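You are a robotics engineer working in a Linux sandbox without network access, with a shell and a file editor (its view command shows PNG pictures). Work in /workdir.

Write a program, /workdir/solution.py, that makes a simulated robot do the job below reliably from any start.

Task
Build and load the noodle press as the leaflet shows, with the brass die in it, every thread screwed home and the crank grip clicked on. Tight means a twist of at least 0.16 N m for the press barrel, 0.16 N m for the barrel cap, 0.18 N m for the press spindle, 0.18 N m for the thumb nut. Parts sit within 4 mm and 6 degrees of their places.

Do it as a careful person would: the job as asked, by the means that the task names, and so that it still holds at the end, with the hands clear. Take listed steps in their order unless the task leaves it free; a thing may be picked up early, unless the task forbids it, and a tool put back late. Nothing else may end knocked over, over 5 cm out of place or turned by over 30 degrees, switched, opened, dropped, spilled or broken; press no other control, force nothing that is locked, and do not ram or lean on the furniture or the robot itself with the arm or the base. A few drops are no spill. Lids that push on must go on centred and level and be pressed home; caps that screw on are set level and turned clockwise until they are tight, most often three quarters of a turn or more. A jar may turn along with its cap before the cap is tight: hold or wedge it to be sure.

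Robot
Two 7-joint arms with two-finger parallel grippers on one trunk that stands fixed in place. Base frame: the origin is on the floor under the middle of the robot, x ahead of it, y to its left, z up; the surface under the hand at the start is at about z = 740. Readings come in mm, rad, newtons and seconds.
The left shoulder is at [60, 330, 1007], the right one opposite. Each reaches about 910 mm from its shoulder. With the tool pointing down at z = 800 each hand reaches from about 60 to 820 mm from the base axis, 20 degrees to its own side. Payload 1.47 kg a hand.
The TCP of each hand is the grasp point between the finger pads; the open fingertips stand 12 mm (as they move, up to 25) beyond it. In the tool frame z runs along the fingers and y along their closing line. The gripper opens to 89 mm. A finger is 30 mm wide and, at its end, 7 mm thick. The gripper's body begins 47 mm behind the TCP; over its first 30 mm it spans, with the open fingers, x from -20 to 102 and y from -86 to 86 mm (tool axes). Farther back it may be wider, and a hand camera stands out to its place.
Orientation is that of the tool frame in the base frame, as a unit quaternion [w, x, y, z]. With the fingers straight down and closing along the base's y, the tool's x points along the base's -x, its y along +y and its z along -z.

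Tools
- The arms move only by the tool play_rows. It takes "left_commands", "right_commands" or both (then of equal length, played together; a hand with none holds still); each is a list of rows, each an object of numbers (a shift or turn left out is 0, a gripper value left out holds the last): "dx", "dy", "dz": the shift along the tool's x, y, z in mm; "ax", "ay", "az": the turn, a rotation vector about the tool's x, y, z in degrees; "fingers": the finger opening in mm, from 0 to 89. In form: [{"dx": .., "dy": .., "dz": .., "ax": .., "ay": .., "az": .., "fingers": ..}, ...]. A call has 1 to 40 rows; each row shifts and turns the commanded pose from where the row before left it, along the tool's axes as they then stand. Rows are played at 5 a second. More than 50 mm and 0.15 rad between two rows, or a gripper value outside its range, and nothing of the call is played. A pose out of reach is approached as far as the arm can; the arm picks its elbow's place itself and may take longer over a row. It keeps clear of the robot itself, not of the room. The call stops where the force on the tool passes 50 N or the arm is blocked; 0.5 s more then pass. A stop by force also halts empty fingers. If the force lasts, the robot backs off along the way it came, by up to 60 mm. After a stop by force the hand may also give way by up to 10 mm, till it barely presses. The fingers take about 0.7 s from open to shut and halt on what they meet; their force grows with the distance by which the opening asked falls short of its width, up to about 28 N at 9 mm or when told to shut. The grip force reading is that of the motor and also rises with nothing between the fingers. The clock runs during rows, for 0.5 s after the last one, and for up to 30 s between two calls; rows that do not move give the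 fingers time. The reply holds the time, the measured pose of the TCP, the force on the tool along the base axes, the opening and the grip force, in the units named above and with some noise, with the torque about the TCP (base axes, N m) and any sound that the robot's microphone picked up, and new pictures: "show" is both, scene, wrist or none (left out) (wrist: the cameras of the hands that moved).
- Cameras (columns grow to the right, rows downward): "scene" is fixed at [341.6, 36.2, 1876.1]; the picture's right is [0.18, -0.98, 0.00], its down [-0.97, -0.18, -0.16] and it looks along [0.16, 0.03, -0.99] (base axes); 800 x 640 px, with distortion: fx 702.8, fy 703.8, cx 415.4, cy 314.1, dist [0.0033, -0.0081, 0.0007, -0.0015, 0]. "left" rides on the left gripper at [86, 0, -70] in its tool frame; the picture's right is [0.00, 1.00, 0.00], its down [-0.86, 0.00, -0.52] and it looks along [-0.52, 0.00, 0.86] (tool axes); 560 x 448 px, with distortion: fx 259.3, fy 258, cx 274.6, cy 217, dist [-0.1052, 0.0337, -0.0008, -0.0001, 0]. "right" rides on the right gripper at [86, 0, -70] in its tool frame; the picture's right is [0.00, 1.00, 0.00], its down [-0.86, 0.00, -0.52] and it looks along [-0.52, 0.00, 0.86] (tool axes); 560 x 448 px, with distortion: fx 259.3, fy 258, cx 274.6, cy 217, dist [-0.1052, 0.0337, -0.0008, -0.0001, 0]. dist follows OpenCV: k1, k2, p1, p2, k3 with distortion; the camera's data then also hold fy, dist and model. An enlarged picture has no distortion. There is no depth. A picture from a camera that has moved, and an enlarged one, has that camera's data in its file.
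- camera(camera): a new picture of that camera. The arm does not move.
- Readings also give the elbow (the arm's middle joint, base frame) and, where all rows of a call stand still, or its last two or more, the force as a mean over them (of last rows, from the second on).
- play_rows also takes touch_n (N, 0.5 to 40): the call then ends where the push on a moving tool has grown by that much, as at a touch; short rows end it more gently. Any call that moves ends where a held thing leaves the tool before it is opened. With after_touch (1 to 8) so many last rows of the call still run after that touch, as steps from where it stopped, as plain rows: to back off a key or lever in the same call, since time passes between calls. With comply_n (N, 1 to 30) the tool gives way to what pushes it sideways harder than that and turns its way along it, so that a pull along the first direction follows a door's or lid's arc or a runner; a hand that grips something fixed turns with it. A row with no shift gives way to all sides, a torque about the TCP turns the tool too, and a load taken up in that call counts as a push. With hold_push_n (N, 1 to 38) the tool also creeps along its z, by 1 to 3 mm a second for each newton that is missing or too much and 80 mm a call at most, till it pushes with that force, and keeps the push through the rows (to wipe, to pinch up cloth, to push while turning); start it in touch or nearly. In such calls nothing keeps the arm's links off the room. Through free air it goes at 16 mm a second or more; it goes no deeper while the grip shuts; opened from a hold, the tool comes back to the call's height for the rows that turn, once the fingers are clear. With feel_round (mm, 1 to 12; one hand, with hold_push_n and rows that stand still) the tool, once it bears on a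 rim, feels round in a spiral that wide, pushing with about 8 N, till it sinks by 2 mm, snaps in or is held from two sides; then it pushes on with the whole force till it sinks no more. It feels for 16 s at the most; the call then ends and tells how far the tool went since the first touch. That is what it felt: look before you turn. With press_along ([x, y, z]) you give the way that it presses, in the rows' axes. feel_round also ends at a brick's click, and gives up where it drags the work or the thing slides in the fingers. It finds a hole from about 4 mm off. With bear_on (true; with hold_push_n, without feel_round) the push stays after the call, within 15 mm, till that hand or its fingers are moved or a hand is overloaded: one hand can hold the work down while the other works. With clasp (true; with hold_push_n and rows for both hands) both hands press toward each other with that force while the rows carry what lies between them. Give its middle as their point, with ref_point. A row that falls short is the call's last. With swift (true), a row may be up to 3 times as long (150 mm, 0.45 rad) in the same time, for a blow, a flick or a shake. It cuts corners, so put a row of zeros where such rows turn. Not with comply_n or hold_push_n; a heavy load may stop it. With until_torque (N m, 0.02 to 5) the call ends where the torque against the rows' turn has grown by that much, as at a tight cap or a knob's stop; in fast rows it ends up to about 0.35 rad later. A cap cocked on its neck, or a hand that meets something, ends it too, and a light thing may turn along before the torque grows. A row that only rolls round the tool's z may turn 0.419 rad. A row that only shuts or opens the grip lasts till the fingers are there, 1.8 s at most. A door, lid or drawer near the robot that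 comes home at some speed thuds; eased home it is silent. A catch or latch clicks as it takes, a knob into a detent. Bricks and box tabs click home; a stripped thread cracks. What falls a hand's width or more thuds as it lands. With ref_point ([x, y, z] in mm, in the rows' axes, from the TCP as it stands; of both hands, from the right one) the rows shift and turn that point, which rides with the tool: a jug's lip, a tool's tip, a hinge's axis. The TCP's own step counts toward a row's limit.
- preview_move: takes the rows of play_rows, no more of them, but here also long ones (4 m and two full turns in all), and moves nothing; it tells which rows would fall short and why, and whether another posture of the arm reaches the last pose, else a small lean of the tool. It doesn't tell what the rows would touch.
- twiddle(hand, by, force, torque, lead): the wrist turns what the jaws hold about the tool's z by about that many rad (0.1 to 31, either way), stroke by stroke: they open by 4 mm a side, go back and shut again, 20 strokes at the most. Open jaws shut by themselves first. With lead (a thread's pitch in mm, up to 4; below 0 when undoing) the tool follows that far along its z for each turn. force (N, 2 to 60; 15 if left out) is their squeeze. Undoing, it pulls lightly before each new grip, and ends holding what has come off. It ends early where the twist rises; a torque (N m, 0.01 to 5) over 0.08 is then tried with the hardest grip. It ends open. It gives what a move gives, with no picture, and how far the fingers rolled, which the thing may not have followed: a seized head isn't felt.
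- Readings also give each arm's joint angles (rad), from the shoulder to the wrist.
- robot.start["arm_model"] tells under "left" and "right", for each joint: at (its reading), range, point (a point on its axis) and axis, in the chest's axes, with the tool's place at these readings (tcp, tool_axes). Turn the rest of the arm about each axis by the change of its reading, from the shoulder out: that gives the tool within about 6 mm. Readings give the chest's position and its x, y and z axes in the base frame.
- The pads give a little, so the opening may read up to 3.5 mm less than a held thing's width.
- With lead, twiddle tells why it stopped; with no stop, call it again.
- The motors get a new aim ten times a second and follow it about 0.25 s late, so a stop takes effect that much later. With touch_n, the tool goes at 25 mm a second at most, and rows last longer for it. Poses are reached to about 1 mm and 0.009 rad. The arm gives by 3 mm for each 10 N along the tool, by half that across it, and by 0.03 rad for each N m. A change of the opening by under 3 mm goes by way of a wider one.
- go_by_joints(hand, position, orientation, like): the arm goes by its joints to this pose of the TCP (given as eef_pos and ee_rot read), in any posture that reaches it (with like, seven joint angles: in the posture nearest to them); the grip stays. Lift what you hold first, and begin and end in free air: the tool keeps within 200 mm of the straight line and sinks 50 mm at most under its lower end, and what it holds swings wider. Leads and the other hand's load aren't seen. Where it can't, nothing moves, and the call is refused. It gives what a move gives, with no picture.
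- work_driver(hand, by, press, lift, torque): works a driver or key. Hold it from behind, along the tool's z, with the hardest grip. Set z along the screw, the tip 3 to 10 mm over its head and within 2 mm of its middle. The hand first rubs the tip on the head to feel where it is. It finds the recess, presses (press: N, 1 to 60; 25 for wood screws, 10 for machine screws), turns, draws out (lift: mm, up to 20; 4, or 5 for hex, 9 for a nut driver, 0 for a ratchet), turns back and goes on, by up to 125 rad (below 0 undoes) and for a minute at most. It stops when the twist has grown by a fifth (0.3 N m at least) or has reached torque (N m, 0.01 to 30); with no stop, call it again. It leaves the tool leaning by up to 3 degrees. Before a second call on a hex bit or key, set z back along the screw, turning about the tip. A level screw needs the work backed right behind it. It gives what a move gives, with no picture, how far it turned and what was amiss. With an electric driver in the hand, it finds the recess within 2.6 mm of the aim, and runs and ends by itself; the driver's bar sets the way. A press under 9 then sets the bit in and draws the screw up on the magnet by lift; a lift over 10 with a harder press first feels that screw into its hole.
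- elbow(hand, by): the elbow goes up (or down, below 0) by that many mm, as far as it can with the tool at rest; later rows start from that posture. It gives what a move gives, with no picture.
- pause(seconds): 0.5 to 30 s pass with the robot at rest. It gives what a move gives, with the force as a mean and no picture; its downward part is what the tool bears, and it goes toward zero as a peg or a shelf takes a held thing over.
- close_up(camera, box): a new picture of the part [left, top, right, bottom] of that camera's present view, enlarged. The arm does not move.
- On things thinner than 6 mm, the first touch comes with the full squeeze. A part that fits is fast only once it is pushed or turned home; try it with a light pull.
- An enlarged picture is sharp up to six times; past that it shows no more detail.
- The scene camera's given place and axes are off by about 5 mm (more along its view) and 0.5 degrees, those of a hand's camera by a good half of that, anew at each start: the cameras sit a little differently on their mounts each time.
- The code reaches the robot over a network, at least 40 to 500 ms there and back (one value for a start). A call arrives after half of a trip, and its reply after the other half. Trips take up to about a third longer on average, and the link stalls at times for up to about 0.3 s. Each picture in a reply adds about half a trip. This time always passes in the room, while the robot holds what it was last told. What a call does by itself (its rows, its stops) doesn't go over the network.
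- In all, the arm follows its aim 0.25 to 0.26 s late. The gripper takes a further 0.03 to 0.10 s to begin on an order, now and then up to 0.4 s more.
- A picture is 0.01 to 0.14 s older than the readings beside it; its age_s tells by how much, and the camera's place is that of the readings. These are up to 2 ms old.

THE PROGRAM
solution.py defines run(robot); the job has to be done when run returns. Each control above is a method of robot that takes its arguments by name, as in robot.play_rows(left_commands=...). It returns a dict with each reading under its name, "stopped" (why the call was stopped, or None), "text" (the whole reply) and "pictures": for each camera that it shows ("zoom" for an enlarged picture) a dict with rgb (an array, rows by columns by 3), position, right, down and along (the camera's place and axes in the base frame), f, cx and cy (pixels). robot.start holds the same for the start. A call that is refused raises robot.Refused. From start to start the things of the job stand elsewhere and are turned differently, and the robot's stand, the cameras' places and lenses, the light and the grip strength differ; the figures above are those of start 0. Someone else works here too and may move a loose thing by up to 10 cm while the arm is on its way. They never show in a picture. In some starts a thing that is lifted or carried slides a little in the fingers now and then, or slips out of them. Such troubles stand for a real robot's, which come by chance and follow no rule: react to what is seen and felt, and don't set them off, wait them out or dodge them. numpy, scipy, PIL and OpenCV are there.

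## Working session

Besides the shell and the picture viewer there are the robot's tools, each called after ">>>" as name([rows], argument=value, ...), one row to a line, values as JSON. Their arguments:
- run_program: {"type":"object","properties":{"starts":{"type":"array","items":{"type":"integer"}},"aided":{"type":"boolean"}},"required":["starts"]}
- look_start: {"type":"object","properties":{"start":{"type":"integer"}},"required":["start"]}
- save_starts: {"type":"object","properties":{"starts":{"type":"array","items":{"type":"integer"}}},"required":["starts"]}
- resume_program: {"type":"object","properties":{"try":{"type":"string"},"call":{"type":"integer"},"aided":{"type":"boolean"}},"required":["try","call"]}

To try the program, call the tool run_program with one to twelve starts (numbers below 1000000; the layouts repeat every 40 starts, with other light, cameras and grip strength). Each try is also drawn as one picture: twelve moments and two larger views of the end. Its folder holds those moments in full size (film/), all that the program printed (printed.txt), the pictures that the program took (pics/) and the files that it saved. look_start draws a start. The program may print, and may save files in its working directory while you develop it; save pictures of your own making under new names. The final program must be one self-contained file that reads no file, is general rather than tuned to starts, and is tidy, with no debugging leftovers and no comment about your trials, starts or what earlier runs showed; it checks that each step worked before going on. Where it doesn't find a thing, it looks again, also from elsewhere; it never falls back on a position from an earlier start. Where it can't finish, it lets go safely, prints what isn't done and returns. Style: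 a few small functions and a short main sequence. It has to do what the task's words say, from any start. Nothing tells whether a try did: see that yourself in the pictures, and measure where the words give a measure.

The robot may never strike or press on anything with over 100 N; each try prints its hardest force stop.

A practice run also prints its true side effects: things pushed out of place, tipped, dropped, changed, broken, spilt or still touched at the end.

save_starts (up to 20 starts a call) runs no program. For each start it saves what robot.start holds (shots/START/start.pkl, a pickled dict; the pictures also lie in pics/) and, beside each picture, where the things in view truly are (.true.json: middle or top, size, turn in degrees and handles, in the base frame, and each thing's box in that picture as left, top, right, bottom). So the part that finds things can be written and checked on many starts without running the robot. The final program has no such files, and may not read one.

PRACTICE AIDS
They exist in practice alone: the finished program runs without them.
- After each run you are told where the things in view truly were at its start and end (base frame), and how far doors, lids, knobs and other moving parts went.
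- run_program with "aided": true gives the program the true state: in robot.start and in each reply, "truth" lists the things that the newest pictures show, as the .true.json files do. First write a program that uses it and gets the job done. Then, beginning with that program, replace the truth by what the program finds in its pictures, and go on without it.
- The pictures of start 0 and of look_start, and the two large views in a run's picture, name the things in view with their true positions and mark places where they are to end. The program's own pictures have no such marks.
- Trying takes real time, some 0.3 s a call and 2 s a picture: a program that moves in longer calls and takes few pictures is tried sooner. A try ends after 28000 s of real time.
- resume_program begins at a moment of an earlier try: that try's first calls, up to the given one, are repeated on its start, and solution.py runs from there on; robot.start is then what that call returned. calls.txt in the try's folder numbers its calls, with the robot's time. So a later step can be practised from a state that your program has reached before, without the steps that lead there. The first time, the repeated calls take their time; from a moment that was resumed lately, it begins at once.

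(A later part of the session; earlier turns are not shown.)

```bash
cd /workdir; cat src/f_bench.py src/g_grasp.py
```

```text
# ---------------------------------------------------------------- knowing the table

FAR = 740                       # the leaflet and the starch stand beyond this x
ALL_ROUND = range(0, 360, 15)
SURE = {"stand": 0.5, "rack": 0.55, CRANK: 0.55, BARREL: 0.62}      # scores that need no second look


def rests(name, fallen=False):
    """The ways in which a thing stands on the table, or may lie there after a fall, as poses at x = y = 0."""
    turns = [(yaw, 0) for yaw in {"stand": (-8, 0, 8), "rack": ALL_ROUND, CRANK: ALL_ROUND}.get(name, (0,))]
    if fallen:
        rolls = {CRANK: (100, -100), BARREL: (95,), PISTON: (90, 128), CAP: (90, 148)}.get(name, (90,))
        turns += [(0, 180), *itertools.product(ALL_ROUND, rolls)]
    return [resting(SHAPES[name], frame(yaw=yaw, roll=roll), (0, 0, TABLE)) for yaw, roll in turns]


def tidied(name, pose):
    """A measured pose in its plain form: exactly upright if it is nearly so, else tipped about its own y."""
    centre = middle(SHAPES[name])
    axis = pose[:3, 2] * (-1 if name in REVERSIBLE and slant(pose) > 90 else 1)
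    tipped = np.degrees(np.arccos(np.clip(axis[2], -1, 1)))
    if name == CRANK and tipped > 3:
        return pose
    turn = frame(apply(pose, centre), heading(pose[:3, 0] if name == CRANK else axis), tipped * (tipped > 3))
    pose = turn @ frame(-centre)
    if tipped <= 3 and abs(pose[2, 3] - TABLE) < 2.5:
        pose[2, 3] = TABLE
    return pose


def footprint(name, pose):
    return cv2.convexHull(np.float32(apply(pose, points_of(SHAPES[name]))[:, :2]))


def collide(one, other):
    """Whether two footprints share much of their room."""
    return cv2.intersectConvexConvex(one, other)[0] > 0.3 * min(cv2.contourArea(one), cv2.contourArea(other))


class Bench:
    """The arms, and where everything on the table is."""

    def __init__(self, robot):
        self.robot, self.arms = robot, [Arm(robot, side) for side in ("left", "right")]
        self.poses = {}
        self.offset = np.zeros(3)   # the correction of the fixed camera's place
        self.fitted = []            # the parts that are in their places
        self.racked = set(IN_RACK)  # the parts that still stand in the rack
        self.busy = None            # the part that is being handled
        self.turned = 0.0           # by how many rad it has been screwed
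        x, y = np.meshgrid(*[np.arange(*span, Plan.CELL) for span in Plan.AREA.T])
        self.tall = np.uint8(x > FAR)               # where something tall may stand
        self.slopes = np.where(y > -200, 2.2, 100)  # the leaflet, on the left, leans back

    def shape(self, names):
        return [piece for name in names if name in self.poses for piece in moved(SHAPES[name], self.poses[name])]

    def looks(self, name):
        """A thing's shape, with what stands in it."""
        inside = [moved(SHAPES[part], IN_RACK[part]) for part in self.racked if name == "rack"]
        return SHAPES[name] + [piece for shape in inside for piece in shape if piece[1][:, 2].max() > 30]

    def relief(self, target=None):
        """The height map of the table, in which a hand may come close to the target, or reach into the bowl."""
        tall = cv2.dilate(self.tall, round_brush(5))
        tall = np.float32(tall * np.minimum(TABLE + self.slopes * Plan.CELL * np.cumsum(tall, axis=1), 1020))
        walls = moved(WALLS, self.poses.get("stand", np.eye(4)))
        return Relief(self.shape(set(self.poses) - {target}) + walls, tall, self.shape({target} - {BOWL}))

    def nearest(self, place):
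        return min(self.arms, key=lambda arm: length(arm.shoulder - place))

    def at_press(self):
        return min(self.arms, key=lambda arm: length(arm.tool[:3, 3] - arm.stand[:3, 3]))

    def steer(self, arm, goal):
        """Takes an arm to a stance by a free way."""
        way = route(arm, self.relief(), arm.unwound(goal), arm.opening, arm.load.points() if arm.load else NOTHING)
        if way is None:
            raise Trouble(f"the {arm.side} arm has no free way")
        arm.move(*way)
        arm.lift_elbow()

    def park(self, arm):
        if not arm.is_parked():
            arm.rise(TABLE + 200)
            self.steer(arm, arm.parking)

    def travel(self, arm, goal):
        """Takes an arm to a stance, with the other arm parked; one that is wound up starts afresh."""
        for other in self.arms:
            if other is not arm or abs(arm.joints[2]) > 75 and not arm.load:
                self.park(other)
        if arm.is_parked() and length(goal - arm.parking) > 10:
            arm.unfold(arm.bearing(goal))
        self.steer(arm, goal)

    def face(self, arm, place, point, turn):
        """Brings a point of the tool to a place; the hand stays farther off, or leans over, as much as it must."""
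        relief, bearing = self.relief(), arm.bearing(place)
        concessions = itertools.product(range(0, 300, 20), range(0, 45, 4))
        for back, lean in sorted(concessions, key=lambda by: by[0] + 6 * by[1]):
            tool = tools(holding(np.add(point, back * UP), np.zeros(3), (turn, 0, 0)))
            stance = arm.unwound(stance_of(frame(place, bearing, -lean) @ tool))
            if arm.strain(stance[None]) < 0.96 and relief.clear(arm.body(stance[None], arm.opening)):
                self.travel(arm, stance)
                return arm.play([{}])
        raise Trouble(f"the {arm.side} hand can't get a view")

    def overviews(self):
        """Views of the table: first the fixed camera's, then those of the hands from several sides."""
        for arm in self.arms:
            self.park(arm)
        picture = self.robot.camera(camera="scene")["pictures"]["scene"]
        view = View(picture, screen=[piece for arm in self.arms for piece in arm.shape()])
        view.pose[:3, 3] += self.offset
        yield view
        for x, y, z, yaw in ((180, 470, 1150, 120), (470, 380, 1130, -125), (480, 200, 1150, 0)):
            for arm in self.arms:
                self.travel(arm, np.array([x, y * arm.sign, z, yaw * arm.sign, 0, 0]))
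                yield arm.view()

    def survey(self, wanted):
        """Finds these things, which stand on the table, from as many views as it takes."""
        fixed = {name: pose for name, pose in self.poses.items() if name not in {*wanted, *self.racked}}
        sightings = []
        for view in self.overviews():
            plan = Plan(view, self.shape(self.fitted))
            for name in wanted:
                sightings += [(score, name, pose) for score, pose in plan.search(self.looks(name), rests(name))]
            poses, doubt = dict(fixed), False
            for score, name, pose in sorted(sightings, key=first, reverse=True):
                taken = any(collide(footprint(name, pose), footprint(*thing)) for thing in poses.items())
                if score > 0.45 and name not in poses and not taken:
                    poses[name], doubt = pose, doubt or score < SURE.get(name, 0.65)
            self.learn(poses)
            self.tall &= plan.blocked(self.shape(self.poses))
            if set(wanted) <= set(poses) and not doubt:
                return
        if not set(wanted) <= set(self.poses):
            raise Trouble("not found: " + ", ".join(set(wanted) - set(self.poses)))

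    def learn(self, poses):
        self.poses.update(poses)
        if "rack" in poses:
            self.poses.update({name: poses["rack"] @ IN_RACK[name] for name in self.racked})

    def standing(self):
        """The loose things that stand on the table."""
        return [name for name, pose in self.poses.items() if abs(pose[2, 3] - TABLE) < 0.5 and slant(pose) < 1]

    def update(self, view):
        """Corrects the places of the loose things that a view shows well."""
        plan = Plan(view)
        matches = {name: plan.slide(self.looks(name), self.poses[name], 22) for name in self.standing()}
        self.learn({name: pose for name, (score, pose) in matches.items() if score > SURE.get(name, 0.65) - 0.1})

    def is_open(self, place):
        """Whether a place is on the table, and not where the leaflet or the starch is."""
        x, y, _ = place - self.poses["stand"][:3, 3]
        cell = (place[:2] - Plan.AREA[0]) / Plan.CELL
        return x > -305 and abs(y) < 605 and not map_coordinates(self.tall, cell[::-1, None], order=0, cval=1)[0]

    def perch(self, view, shape, pose):
        """Moves a sighting on the table along its line of sight, onto what it would lie on."""
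        place = apply(pose, middle(shape))
        ray = view.pose[:3, 3] - place
        shifts = np.arange(340, -1, -4)[:, None] * ray / ray[2]
        below = Relief.read(Relief.drawn(self.shape(self.poses)), place + shifts)
        return frame(shifts[np.argmax(below >= TABLE + shifts[:, 2])]) @ pose

    def inspect(self, name, pose):
        """Looks at a part that is roughly at this pose from three sides: (quality, pose)."""
        shape, views = SHAPES[name], []
        place = apply(pose, middle(shape))
        arm, reach = self.nearest(place), length(points_of(shape) - middle(shape)).max() + 25
        arm.fingers(89)
        for turn in (-105, 0, 105):
            self.face(arm, place, (-30, 0, 150), turn)
            views.append(arm.view(ring(reach, *place[[2, 0, 1]])))
        others = [frame(place - apply(rest, middle(shape))) @ rest for rest in rests(name, fallen=True)]
        return locate(views, name, [pose] + others)

    def sightings(self, name, guesses):
        """Rough poses at which a part may lie: those on the open table, the guesses, those on other things."""
        shape, known = SHAPES[name], [piece for piece in self.shape(self.poses) if piece[0] != "wood"]
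        for view in self.overviews():
            for hidden in (known, ()):
                matches = best_of(Plan(view, hidden).search(shape, rests(name, fallen=True)), 8)
                yield from [self.perch(view, shape, pose) for score, pose in matches
                            if score > 0.45 and self.is_open(apply(pose, middle(shape)))][:4]
                yield from guesses

    def find(self, name, guesses):
        """Searches for a part that may lie anywhere and anyhow, and returns its pose."""
        centre, tried, best = middle(SHAPES[name]), [], (0.0, None)
        twins = [points.mean(0) for colour, points in self.shape(self.poses) if colour in dict(SHAPES[name])]
        for pose in self.sightings(name, guesses):
            if all(length(apply(pose, centre) - place) > 25 for place in tried):
                tried.append(apply(pose, centre))
                quality, pose = self.inspect(name, pose)
                place = apply(pose, centre)
                if self.is_open(place) and all(length(place - twin) > 5 for twin in twins):
                    best = max(best, (quality, pose), key=first)
                if best[0] > 0.42:
                    break
        if best[0] < 0.34:
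            raise Trouble(f"the {name} is nowhere to be seen")
        return tidied(name, best[1])

    def calibrate(self, arm):
        """Works out the hand camera's true pose and the stand's from several views of the stand's screws."""
        stand, sightings = self.poses["stand"], []
        for turn, *point in ((-125, -30, 70, 230), (-60, -20, -70, 170), (0, -40, 0, 230), (60, -20, 70, 170),
                             (125, -30, -70, 230)):
            self.face(arm, stand[:3, 3], point, turn)
            view = arm.view()
            plan = Plan(view)
            _, board = plan.slide(SHAPES["stand"], stand, 25)
            for screw in SCREWS:
                score, rough = plan.slide(screw, board, 12)
                quality, pose = refine([view], screw, rough, (2, 2, 0, 0, 0, 0))
                if score > 0.2 and quality > 0.5:
                    sightings.append((view, middle(screw), view.pixels(apply(pose, middle(screw)))))

        def misses(guess):
            found = [guess[:6] * np.repeat([0.02, 0.2], 3)]
            for view, point, pixel in sightings:
                view.pose = view.given @ twist(guess[:6])
                place = apply(stand @ frame((*guess[6:8], 0), guess[8]), point)
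                found.append((view.pixels(place) - pixel) * length(place - view.pose[:3, 3]) / view.picture["f"])
            return np.concatenate(found)

        fit = least_squares(misses, np.zeros(9), loss="soft_l1", f_scale=0.3)
        if len(sightings) < 9 or np.median(abs(fit.fun)) > 0.5:
            raise Trouble(f"the {arm.side} camera did not see the stand well")
        arm.mount = twist(fit.x[:6])
        arm.stand = stand @ frame((*fit.x[6:8], 0), fit.x[8])
        shift = (arm.stand - stand)[:3, 3]
        self.offset += shift
        self.poses = {name: frame(shift) @ pose for name, pose in self.poses.items()} | {"stand": arm.stand}


# ---------------------------------------------------------------- choosing grasps

ENTRY = frame((-105, 0, 16))    # from here the bowl is carried in under the bridge


@dataclass
class Hold:
    """A way to hold a part: its pose in the tool's frame, its width between the fingers, and how poor it is."""
    name: str
    pose: np.ndarray
    width: float
    cost: float = 0.0

    def points(self):
        return apply(self.pose, points_of(SHAPES[self.name])[::4])

    def stance(self, pose):
        """The stance that has the part at this pose."""
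        return stance_of(pose @ np.linalg.inv(self.pose))


def hold_at(name, width, point, place, angles, poorness=0.0):
    """The hold that has a point of the tool at a place on the upright part."""
    return Hold(name, np.linalg.inv(tools(holding(point, place, angles))), width, poorness)


def pinches(name, place, width, yaws, poorness=0.0):
    """Holds from above on a round piece of a part, with the fingertips down to `place`."""
    for tilt, yaw in itertools.product((0, 15, -15, 30, 45), yaws):
        back = np.clip(0.3 * tilt, -8, 8)
        rise = (15 - abs(back)) * np.sin(np.radians(abs(tilt)))
        yield hold_at(name, width, (-back, 0, fingertip(width)), place + rise * UP, (yaw, tilt, 0), poorness)


def holds(name, makeshift=False):
    """The ways to hold a part for fitting it; with `makeshift` also those that will do for moving it."""
    step, yaws = STEPS[name], (0, 180) if name == CRANK else (0,)
    if name == BOWL:
        return [hold_at(name, step.width, (0, 0, 1), (-51.5, 0, 46), angles) for angles in ((-90, 0, 13), (90, 0, -13))]
    found = list(pinches(name, step.bite * UP, step.width, yaws))
    if makeshift:
        found += pinches(name, (step.bite + 3.5) * UP, step.width, yaws, poorness=15)
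        width = WAISTS[name][0] if name in WAISTS else step.width
        if name == CRANK:
            yaws = range(0, 360, 30)
            found += pinches(name, PIN[:3, 3] + 6 * UP, width, yaws, poorness=10)
        tilts, bites = (*range(-135, -20, 15), *range(60, 170, 15)), ((0, 7), (0, 2), (12, 3), (-12, 3))
        for tilt, yaw, (back, depth) in itertools.product(tilts, yaws, bites):
            point = (back, 0, fingertip(width) - depth)
            found.append(hold_at(name, width, point, waist(name), (yaw, tilt, 0), 20 - depth + 4 * abs(back)))
    return found


def alike(name, pose):
    """The poses of a part that can't be told from this one."""
    ends = [pose]
    if name in REVERSIBLE and slant(pose) > 45:
        ends.append(flipped(name, pose))
    return [end @ frame(yaw=turn) for end in ends for turn in ((0,) if name == CRANK else ALL_ROUND)]


def landings(hold, spot):
    """The poses in which a held part can be let go at a spot: upright, or as nearly as the hand can turn it.

    To turn a part right over, the hand has to stay a little above the table."""
    tilt = round(np.degrees(np.arctan2(hold.pose[0, 2], -hold.pose[2, 2])))
    limits = [(-65, 65, 0), (-65, 65, 10), (-65, 65, 45)] if abs(tilt) > 105 else [(-45, 45, 0), (-45, 62, 0)]
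    for left, height in {(tilt - np.clip(tilt, least, most), height) for least, most, height in limits}:
        tipped = twist((0, 0, 0, *(-left * hold.pose[1, :3])))
        yield from (resting(SHAPES[hold.name], frame(yaw=yaw) @ tipped, spot + height * UP) for yaw in ALL_ROUND)


def best_approach(arm, relief, hold, poses, lift=0.0):
    """The best approach that has a held part at one of these poses.

    It starts at least `lift` above, and with the fingertips well over the part's top."""
    openings, load, options = (hold.width + 4, hold.width + SLACK), hold.points(), []
    tips = list(itertools.product((-15, 15), (-15, 15), [fingertip(hold.width)]))
    for pose in poses:
        tool = pose @ np.linalg.inv(hold.pose)
        least = max(lift, apply(tool, load)[:, 2].max() + 19 - apply(tool, tips)[:, 2].min())
        option = approach(arm, relief, stance_of(tool), openings, least, load) if tool[2, 2] < -0.4 else None
        if option:
            option.cost += 3 * slant(pose) + 0.01 * pose[2, 3]
            options.append(option)
    return min(options, key=cost, default=None)


def seat(bench, arm, name, height):
    """A part's pose over its place, with its foot at a height over the board."""
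    if name == GRIP:
        return frame((*(bench.poses[CRANK] @ PIN)[:2, 3], BOARD + height))
    return arm.stand @ frame((0, STEPS[name].aside, height), -90 if name == CRANK else 0)


def place_approach(bench, arm, relief, hold, spot=None):
    """The approach to a part's place on the press, or else to a spot on the table."""
    step = STEPS[hold.name]
    if spot is not None:
        return best_approach(arm, relief, hold, landings(hold, spot))
    if hold.name == BOWL:
        entry = arm.stand @ ENTRY
        free = relief.clear(apply(entry, np.vstack([ring(radius, 0) for radius in (10, 25, 40)])), GAPS[0])
        return best_approach(arm, relief, hold, [entry]) if free else None
    poses = alike(hold.name, seat(bench, arm, hold.name, step.rest + 2))
    return best_approach(arm, relief, hold, poses, step.rim - step.rest + 15)


def choose(bench, name, spot=None):
    """The best (cost, approach, hold) for taking a part such that it can then be put down; None if there is none."""
    relief, pose, options = bench.relief(name), bench.poses[name], []
    if slant(pose) > 1 and spot is None and name != SPINDLE:
        return None
    for hold, arm in itertools.product(holds(name, spot is not None or slant(pose) > 1), bench.arms):
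        pick = best_approach(arm, relief, hold, alike(name, pose))
        place = pick and place_approach(bench, arm, relief, hold, spot)
        if place:
            options.append((hold.cost + pick.cost + place.cost, pick, hold))
    return min(options, key=first, default=None)


def spare_spots(bench, name):
    """Free spots on the table for a part, the roomiest and handiest first."""
    taken = bench.shape(set(bench.poses) - {name})
    if BOWL not in bench.fitted:
        taken += moved(block("", (-280, 0), (-70, 70), (0, 1)), bench.poses["stand"])
    room = Relief.CELL * cv2.distanceTransform(np.uint8(Relief.drawn(taken) == TABLE), cv2.DIST_L2, 5)
    front = max(280, int(bench.poses["stand"][0, 3]) - 250)
    spots = np.array(list(itertools.product(range(front, 660, 30), range(-450, 451, 30), [TABLE])))
    spare = Relief.read(room, spots) - length((points_of(SHAPES[name]) - middle(SHAPES[name]))[:, :2]).max()
    order = np.argsort(0.1 * np.hypot(spots[:, 0] - 380, spots[:, 1]) - np.minimum(spare, 70))
    return spots[order][spare[order] > 15][:48:6]


def in_the_way(bench, name, margin):
    """The parts that must be set aside so that this one can be fitted in its turn; it may be itself.

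    The fitting has to work too if the part stands farther off by `margin`."""
    order, future = list(STEPS), copy.copy(bench)
    future.poses = dict(bench.poses)
    for done in order[:order.index(name)]:
        if done not in bench.fitted:
            future.poses[done] = seat(future, bench.arms[0], done, STEPS[done].seat)
    poses = future.poses

    def works(without):
        future.poses = {thing: poses[thing] for thing in poses if thing not in without}
        for shift in {(margin, margin, 0), (margin, -margin, 0)}:
            future.poses[name] = frame(shift) @ poses[name]
            if choose(future, name) is None:
                return False
        return True

    others = set(order[order.index(name) + 1:]) - {SPINDLE}
    if works(()):
        return []
    if not works(others):
        return [name]
    for other in sorted(others):
        if works(others - {other}):
            others.remove(other)
    return sorted(others)
```

```bash
cd /workdir; cat src/h_work.py
```

```text
# ---------------------------------------------------------------- handling parts

def measure(bench, arm, shape, pose, spans, pivot=None):
    """Fits a shape to a close-up of where it is thought to be; None if it isn't seen there."""
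    points = apply(pose, points_of(shape))
    above = [piece for piece in bench.shape(["stand"]) if piece[1][:, 2].min() > points[:, 2].max() + 20]
    quality, found = refine([arm.view(points, above)], shape, pose, spans, pivot)
    return found if quality > 0.28 else None


def reach_down(arm, stance, hold):
    """Lowers the open fingers round a part, in the plane of their pads."""
    closing = tools(stance)[:3, 1]
    way = UP - closing[2] * closing
    way = np.append(way / way[2], (0, 0, 0))
    arm.settle(stance + min(arm.stance[2] - stance[2], 80) * way, tolerance=0.8)
    if arm.move(stance + 2 * way, step=4, touch_n=5):
        raise Trouble(f"the fingers met something beside the {hold.name}")
    arm.settle(stance, (0, 0, fingertip(hold.width)))


def grasp(arm, hold):
    arm.fingers(0)
    if abs(arm.opening - hold.width) > 4:
        arm.fingers(hold.width + SLACK)
        raise Trouble(f"the fingers missed the {hold.name}")


def take(bench, name, spot=None):
    """Picks a part up in a way that suits its place, or that spot on the table; returns the arm."""
    bench.busy, bench.turned = name, 0.0
    for first_look in (True, False):
        choice = choose(bench, name, spot)
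        if choice is None:
            raise Trouble(f"the {name} is out of the hands' reach")
        _, pick, hold = choice
        arm = pick.arm
        arm.fingers(hold.width + SLACK)
        bench.travel(arm, pick.hover)
        if first_look:
            arm.play([{}])
            bench.update(arm.view())
    arm.settle(pick.hover, tolerance=1)
    known = bench.poses[name]
    pose = measure(bench, arm, SHAPES[name], known, (10, 10, 0, 0, 0, 8 * (name == CRANK or slant(known) > 30)))
    if pose is None:
        raise Trouble(f"the {name} is not where it was")
    stance = arm.unwound(stance_of(pose @ np.linalg.inv(known) @ tools(pick.stance)))
    reach_down(arm, stance, hold)
    grasp(arm, hold)
    miss = list(row(arm.tool, tools(stance)).values()) * np.array([1, 0, 1, 0, 1, 0])
    arm.load = Hold(name, twist(miss) @ hold.pose, hold.width)
    del bench.poses[name]
    bench.racked.discard(name)
    arm.move(raised(stance, 10), step=4)
    arm.move(raised(stance, pick.hover[2] - stance[2]), step=20)
    return arm


def check_load(bench, arm):
    """Looks whether the part has slid down in the fingers, and if so takes that into account."""
    known = arm.tool @ arm.load.pose
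    pose = measure(bench, arm, SHAPES[arm.load.name], frame(-3 * UP) @ known, (0, 0, 6, 0, 0, 0))
    if pose is not None and pose[2, 3] < known[2, 3] - 2.5:
        arm.load.pose = np.linalg.inv(arm.tool) @ pose


def lower(arm, depth):
    """Lowers the load slowly, by this much or until it bears on something."""
    return arm.move(raised(arm.stance, -depth), step=1, touch_n=4)


def insert(arm, pose, rim):
    """Lowers the load to a pose in a place whose mouth is `rim` above that; tells whether it got there."""
    foot = arm.load.pose[:3, 3]
    arm.settle(raised(arm.unwound(arm.load.stance(pose)), rim + 3), foot)
    lower(arm, rim + 4.5)
    if apply(arm.tool, foot)[2] - pose[2, 3] > 2.5:
        arm.play([{}] * 3, hold_push_n=8, feel_round=4, press_along=(-arm.tool[2, :3]).tolist())
        lower(arm, max(apply(arm.tool, foot)[2] - pose[2, 3] + 1.5, 0))
    return apply(arm.tool, foot)[2] - pose[2, 3] < max(2.5, rim / 4)


def let_go(bench, arm):
    hold, arm.load = arm.load, None
    bench.poses[hold.name] = tidied(hold.name, arm.tool @ hold.pose)
    arm.fingers(hold.width + SLACK - 2)


def withdraw(bench, arm, name, height=TABLE):
    """Lifts the open fingers clear of a part, and to a height at least."""
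    arm.move(raised(arm.stance, 10), step=5)
    arm.rise(max(height, points_of(bench.shape([name]))[:, 2].max() + 20 + fingertip(arm.opening)))


def carry(bench, arm, spot=None):
    """Carries the load over its place, or over a spot on the table; returns the approach."""
    place = place_approach(bench, arm, bench.relief(), arm.load, spot)
    if place is None:
        raise Trouble(f"the {arm.load.name} can't be put down as it is held")
    bench.travel(arm, place.hover)
    arm.settle(place.hover, tolerance=1)
    return place


def set_down(bench, arm, spot):
    """Sets the load down on the table; one that doesn't stand at once is looked at again."""
    name, place = arm.load.name, carry(bench, arm, spot)
    arm.move(raised(place.stance, 12), step=10)
    lower(arm, 18)
    let_go(bench, arm)
    withdraw(bench, arm, name, place.hover[2])
    bench.poses[name] = resting(SHAPES[name], bench.poses[name], (*spot[:2], TABLE))
    if slant(bench.poses[name]) > 1 or abs(place.stance[4]) > 40:
        look_for(bench, name)


def set_aside(bench, name):
    choices = [(choose(bench, name, spot), spot) for spot in spare_spots(bench, name)]
    options = [(choice[0] + 2 * rank, spot) for rank, (choice, spot) in enumerate(choices) if choice]
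    if not options:
        bench.busy = name
        raise Trouble(f"the {name} can't be set aside")
    _, spot = min(options, key=first)
    set_down(bench, take(bench, name, spot), spot)


def make_room(bench, name, margin=0):
    """Sets aside what hinders the fitting of a part; a part that has fallen over is stood up."""
    for _ in range(3):
        hindrances = [] if name in bench.fitted else in_the_way(bench, name, margin)
        if not hindrances:
            return
        for other in hindrances:
            set_aside(bench, other)


def click(arm):
    """Presses the grip home; tells whether it was heard to snap on, or else resists a light pull."""
    arm.move(raised(arm.stance, -8), step=1, touch_n=10)
    return "snap" in str(arm.heard) or arm.move(raised(arm.stance, 4), step=0.4, touch_n=2.5)


def put(bench, arm):
    """Brings the load into its place and lets it go there."""
    name, step = arm.load.name, STEPS[arm.load.name]
    place = carry(bench, arm)
    pose = tools(raised(place.stance, -2)) @ arm.load.pose
    if name == GRIP:
        find_crank(bench, arm, 8, SHAPES[CRANK][-5:])
        pose[:2, 3], arm.heard = seat(bench, arm, name, 0)[:2, 3], []
    for _ in range(3):
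        check_load(bench, arm)
        if slide_in(arm, pose) if name == BOWL else insert(arm, pose, step.rim - step.rest):
            break
        arm.settle(place.hover, tolerance=1)
    else:
        raise Trouble(f"the {name} does not go in")
    if name == GRIP and not click(arm):
        raise Trouble("the grip did not click on")
    let_go(bench, arm)
    bench.fitted.append(name)
    if name == BOWL:
        arm.move(arm.unwound(stance_of(arm.tool @ frame((0, 0, -45)))), step=5)
    elif abs(place.stance[4]) > 3 or not step.lead:
        withdraw(bench, arm, name, place.hover[2])


def slide_in(arm, entry):
    """Sets the bowl down under the bridge, as far in as the hand goes; tells whether it got there."""
    foot = arm.load.pose[:3, 3]
    outside = arm.unwound(arm.load.stance(frame(2 * UP) @ entry))
    inside = outside + (*80 * arm.stand[:3, 0], 0, 0, 0)
    arm.settle(outside, foot)
    if arm.move(inside, step=4, touch_n=4):
        arm.move(outside, step=10)
        return False
    arm.settle(raised(inside, -8), foot)
    lower(arm, 14)
    return True


# ---------------------------------------------------------------- making parts fast

def push(bench, direction, distance):
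    """Pushes the bowl toward the pins with the shut fingers, from this far off; tells whether it came up to them."""
    tip, relief, ways = (0, 0, fingertip(0)), bench.relief(), []
    for arm, side in itertools.product(bench.arms, (-1, 1)):
        start = apply(arm.stand @ frame(yaw=direction), (-distance, 0, 26))
        ways.append(approach(arm, relief, holding(tip, start, (direction + 90 * side, 0, -30 * side)), [0], 60))
    if direction and not any(ways):
        return False
    way = handiest(ways, "the bowl")
    arm, line = way.arm, way.arm.stand @ frame(yaw=direction)
    arm.fingers(0)
    bench.travel(arm, way.hover)
    arm.settle(way.stance)
    met = arm.move(way.stance + (*(distance - 45) * line[:3, 0], 0, 0, 0), step=1.2, touch_n=2.5)
    reached = apply(np.linalg.inv(line) @ arm.tool, tip)[0]
    arm.move(way.stance, way.hover, step=15)
    return met and reached > -62


def push_bowl(bench):
    """Pushes the bowl straight in, then slantwise from either side, which centres it between the pins."""
    if not push(bench, 0, 105):
        raise Trouble("the bowl did not come up against the pins")
    bench.poses[BOWL] = bench.poses["stand"]
    for direction in (-22, 22):
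        push(bench, direction, 75)


def grasp_fitted(bench, name):
    """Shuts an upright hand on a part that sits on the press; returns the arm."""
    hold, pose = holds(name)[0], bench.poses[name]
    arm = next((arm for arm in bench.arms if length((arm.tool @ hold.pose - pose)[:3, 3]) < 8), None)
    if arm is None:
        relief, height = bench.relief(name), pose[2, 3] - BOARD
        ways = [best_approach(arm, relief, hold, alike(name, seat(bench, arm, name, height))) for arm in bench.arms]
        way = handiest(ways, f"the {name}")
        arm = way.arm
        arm.fingers(hold.width + SLACK)
        bench.travel(arm, way.hover)
        reach_down(arm, way.stance, hold)
    grasp(arm, hold)
    return arm


def turn(bench, arm, step, angle):
    """Turns the part in the fingers by up to this many rad, and opens them; tells whether it is tight."""
    why = ""
    while abs(angle) > 0.5 and not why:
        reply = bench.robot.twiddle(hand=arm.side, by=float(np.clip(angle, -30, 30)), force=20, torque=step.torque,
                                    lead=float(np.copysign(step.lead, angle)))
        arm.note(reply, anew=True)
        rolled = np.copysign(float(re.search(r"fingers rolled: (\S+)", reply["text"])[1]), angle)
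        bench.turned, angle = bench.turned + rolled, angle - rolled
        why = reply["stopped"] or ("no headway" if abs(rolled) < 0.5 else "")
    if arm.opening < step.width + 5:
        arm.fingers(step.width + SLACK)
    arm.unwind()
    return "torque asked" in why


def snug(arm, step):
    """Eases the spindle right up to its stop: any play that is left would turn the crank out of line."""
    arm.fingers(0)
    arm.move(*between(arm.stance, arm.stance - (0, 0, 0, 16, 0, 0), 1, turn=2), until_torque=0.4)
    arm.fingers(step.width + SLACK)


def true_crank(bench):
    """Swings the crank into line with the board by closing the fingers on either side of its pin."""
    relief, ways = bench.relief(CRANK), []
    for arm, side, tilt in itertools.product(bench.arms, (-90, 90), (0, -15, 15)):
        pin = apply(seat(bench, arm, CRANK, STEPS[CRANK].seat) @ PIN, 12 * UP)
        stance = holding((0, 0, fingertip(10)), pin, (heading(arm.stand[:3, 0]) + side, tilt, 0))
        ways.append(approach(arm, relief, stance, [70], 45))
    way = handiest(ways, "the crank's pin")
    arm = way.arm
    arm.fingers(70)
    bench.travel(arm, way.hover)
    arm.settle(way.hover)
    if not arm.move(way.stance, step=4, touch_n=4):
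        arm.settle(way.stance)
        arm.play([{"fingers": float(opening)} for opening in (50, 42, 34, 26, 18, 10, 10, 10)])
        arm.fingers(40)
    arm.move(way.hover, step=15)


def screw(bench, name):
    """Turns a part until it is tight; one that binds early is undone again."""
    step, arm, tight = STEPS[name], grasp_fitted(bench, name), False
    needed = 2 * np.pi * (step.rest - step.seat) / step.lead
    if name == NUT and bench.turned < needed - 3:       # the crank wanders until the nut is nearly home
        tight = turn(bench, arm, step, needed - 4 - bench.turned)
        if not tight:
            withdraw(bench, arm, name)
            true_crank(bench)
            bench.poses[name] = seat(bench, arm, name, step.seat + 0.5)
            arm = grasp_fitted(bench, name)
    tight = tight or turn(bench, arm, step, 1.5 * needed + 6)
    if tight and bench.turned < 0.5 * needed:
        turn(bench, arm, step, -bench.turned - 1)
        tight = False
    if tight and name in (SPINDLE, NUT):
        snug(arm, step)
    withdraw(bench, arm, name)
    if not tight:
        raise Trouble(f"the {name} did not get tight")


def find_crank(bench, arm, span, shape=SHAPES[CRANK]):
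    """Measures which way the fitted crank points."""
    found = measure(bench, arm, shape, bench.poses[CRANK], (1, 1, 0, 0, 0, span))
    if found is not None:
        bench.poses[CRANK] = found


def check_crank(bench):
    """Measures which way the clamped crank points; one that went a little too far round is swung back."""
    arm = bench.at_press()
    find_crank(bench, arm, 30)
    aim = seat(bench, arm, CRANK, STEPS[CRANK].seat)
    if 2 < heading(aim[:3, 0]) - heading(bench.poses[CRANK][:3, 0]) < 12:
        true_crank(bench)
        bench.poses[CRANK] = aim


def is_home(bench, name):
    """Looks straight down on a part's place and tells whether the part sits there."""
    shape, arm = SHAPES[name], bench.at_press()
    pose = seat(bench, arm, name, STEPS[name].seat)
    bench.face(arm, apply(pose, 2 * middle(shape)[2] * UP), (86, 0, 100), 0)
    bench.poses[name] = pose
    if name == DOUGH:       # in the barrel's shade it has no colour, but it hides the brass die
        shape, die = [("shade", points) for _, points in shape], apply(pose, ring(10, 0))
        _, green, blue = np.median(arm.view(die).colours(die), 0)
        if blue < 0.3 * green + 3:
            return False
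    found = measure(bench, arm, shape, pose, (5, 5, 0, 0, 0, 6 * (name == CRANK)))
    return found is not None and length((found - pose)[:2, 3]) < {DOUGH: 6, BOWL: 4.5}.get(name, 3.5)


def fit(bench, name):
    """Brings a part into its place, makes it fast and checks it."""
    make_room(bench, name)
    if name not in bench.fitted:
        put(bench, take(bench, name))
    bench.busy = name
    if name == BOWL:
        push_bowl(bench)
    elif STEPS[name].lead:
        screw(bench, name)
    if not is_home(bench, name):
        raise Trouble(f"the {name} does not sit right")
    if name == NUT:
        check_crank(bench)


# ---------------------------------------------------------------- when things go wrong

def look_for(bench, name):
    """Finds a part anew; if it is due and lies in its place, it counts as put there."""
    step, arm = STEPS[name], bench.arms[0]
    bench.fitted = [other for other in bench.fitted if other != name]
    bench.racked.discard(name)
    due = list(STEPS).index(name) == len(bench.fitted)
    if due and name in (DOUGH, PISTON) and is_home(bench, name):
        return bench.fitted.append(name)
    bench.poses.pop(name, None)
    home = [seat(bench, arm, name, step.seat)] if due else []
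    bench.poses[name] = pose = bench.find(name, home)
    if due and name not in (CRANK, GRIP) and slant(pose) < 5:
        x, y, z = (pose - home[0])[:3, 3]
        near = -40 < x < 5 and abs(y) < 8 if name == BOWL else np.hypot(x, y) < 2.5
        if near and -2.5 < z < step.rest - step.seat + 2.5:
            bench.fitted.append(name)


def free_hands(bench):
    """Sets down what the hands carry, and lets go of what they only grip."""
    for arm in bench.arms:
        if arm.load:
            relief = bench.relief()
            spots = [spot + height * UP for height in (0, 5, 12) for spot in spare_spots(bench, arm.load.name)]
            spot = next((spot for spot in spots if place_approach(bench, arm, relief, arm.load, spot)), None)
            if spot is None:
                raise Trouble(f"there is no room for the {arm.load.name}")
            set_down(bench, arm, spot)
        elif arm.squeeze > 10:
            arm.fingers(arm.opening + SLACK)


def recover(bench):
    """Frees the hands and finds out where things are now."""
    free_hands(bench)
    if bench.busy not in bench.fitted:
        bench.poses.pop(bench.busy, None)
        bench.racked.discard(bench.busy)
    bench.survey(bench.standing())
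    if bench.busy and not (bench.busy == BOWL and BOWL in bench.fitted):
        look_for(bench, bench.busy)


def persist(bench, action, *names, tries=6):
    """Does something; after a mishap it looks again and has another go."""
    for left in reversed(range(tries)):
        try:
            if left < tries - 1:
                recover(bench)
            action(bench, *names)
            bench.busy = None
            return
        except (Trouble, bench.robot.Refused) as trouble:
            if not left:
                raise
            print(f"Trying again, because {trouble}.")


# ---------------------------------------------------------------- the job

def get_ready(bench):
    """Parks the arms, finds everything and calibrates the hands' cameras."""
    for arm in bench.arms:
        arm.rise(TABLE + 300)
        arm.unfold(0)
        arm.move(arm.parking)
    bench.survey([name for name in SHAPES if name not in IN_RACK])
    for arm in bench.arms:
        bench.calibrate(arm)


def look_ahead(bench, names):
    """Makes room for these parts now: what stands behind the press is hard to reach once it is tall."""
    for name in names:
        behind = name not in IN_RACK and bench.poses[name][0, 3] > bench.poses["stand"][0, 3]
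        make_room(bench, name, margin=12 * behind)


def stand_back(bench):
    free_hands(bench)
    for arm in bench.arms:
        bench.park(arm)


def run(robot):
    bench, to_do = Bench(robot), list(STEPS)
    try:
        persist(bench, get_ready)
        while to_do:
            if to_do[0] == BARREL:
                persist(bench, look_ahead, to_do[1:])
            persist(bench, fit, to_do[0])
            to_do.pop(0)
        print("The press is built and loaded.")
    except (Trouble, robot.Refused) as trouble:
        print(f"Stopped, because {trouble}. Not done: {', '.join(to_do)}.")
    try:
        stand_back(bench)
    except (Trouble, robot.Refused) as trouble:
        print(f"The hands are not clear, because {trouble}.")
```

>>> save_starts(starts=[20,21,22,23,24,25,26,27,28,29])

```text
shots/20: start.pkl, pics/000_scene.true.json, pics/000_right.true.json, pics/000_left.true.json
shots/21: start.pkl, pics/000_scene.true.json, pics/000_right.true.json, pics/000_left.true.json
shots/22: start.pkl, pics/000_scene.true.json, pics/000_right.true.json, pics/000_left.true.json
shots/23: start.pkl, pics/000_scene.true.json, pics/000_right.true.json, pics/000_left.true.json
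shots/24: start.pkl, pics/000_scene.true.json, pics/000_right.true.json, pics/000_left.true.json
shots/25: start.pkl, pics/000_scene.true.json, pics/000_right.true.json, pics/000_left.true.json
shots/26: start.pkl, pics/000_scene.true.json, pics/000_right.true.json, pics/000_left.true.json
shots/27: start.pkl, pics/000_scene.true.json, pics/000_right.true.json, pics/000_left.true.json
shots/28: start.pkl, pics/000_scene.true.json, pics/000_right.true.json, pics/000_left.true.json
shots/29: start.pkl, pics/000_scene.true.json, pics/000_right.true.json, pics/000_left.true.json
```

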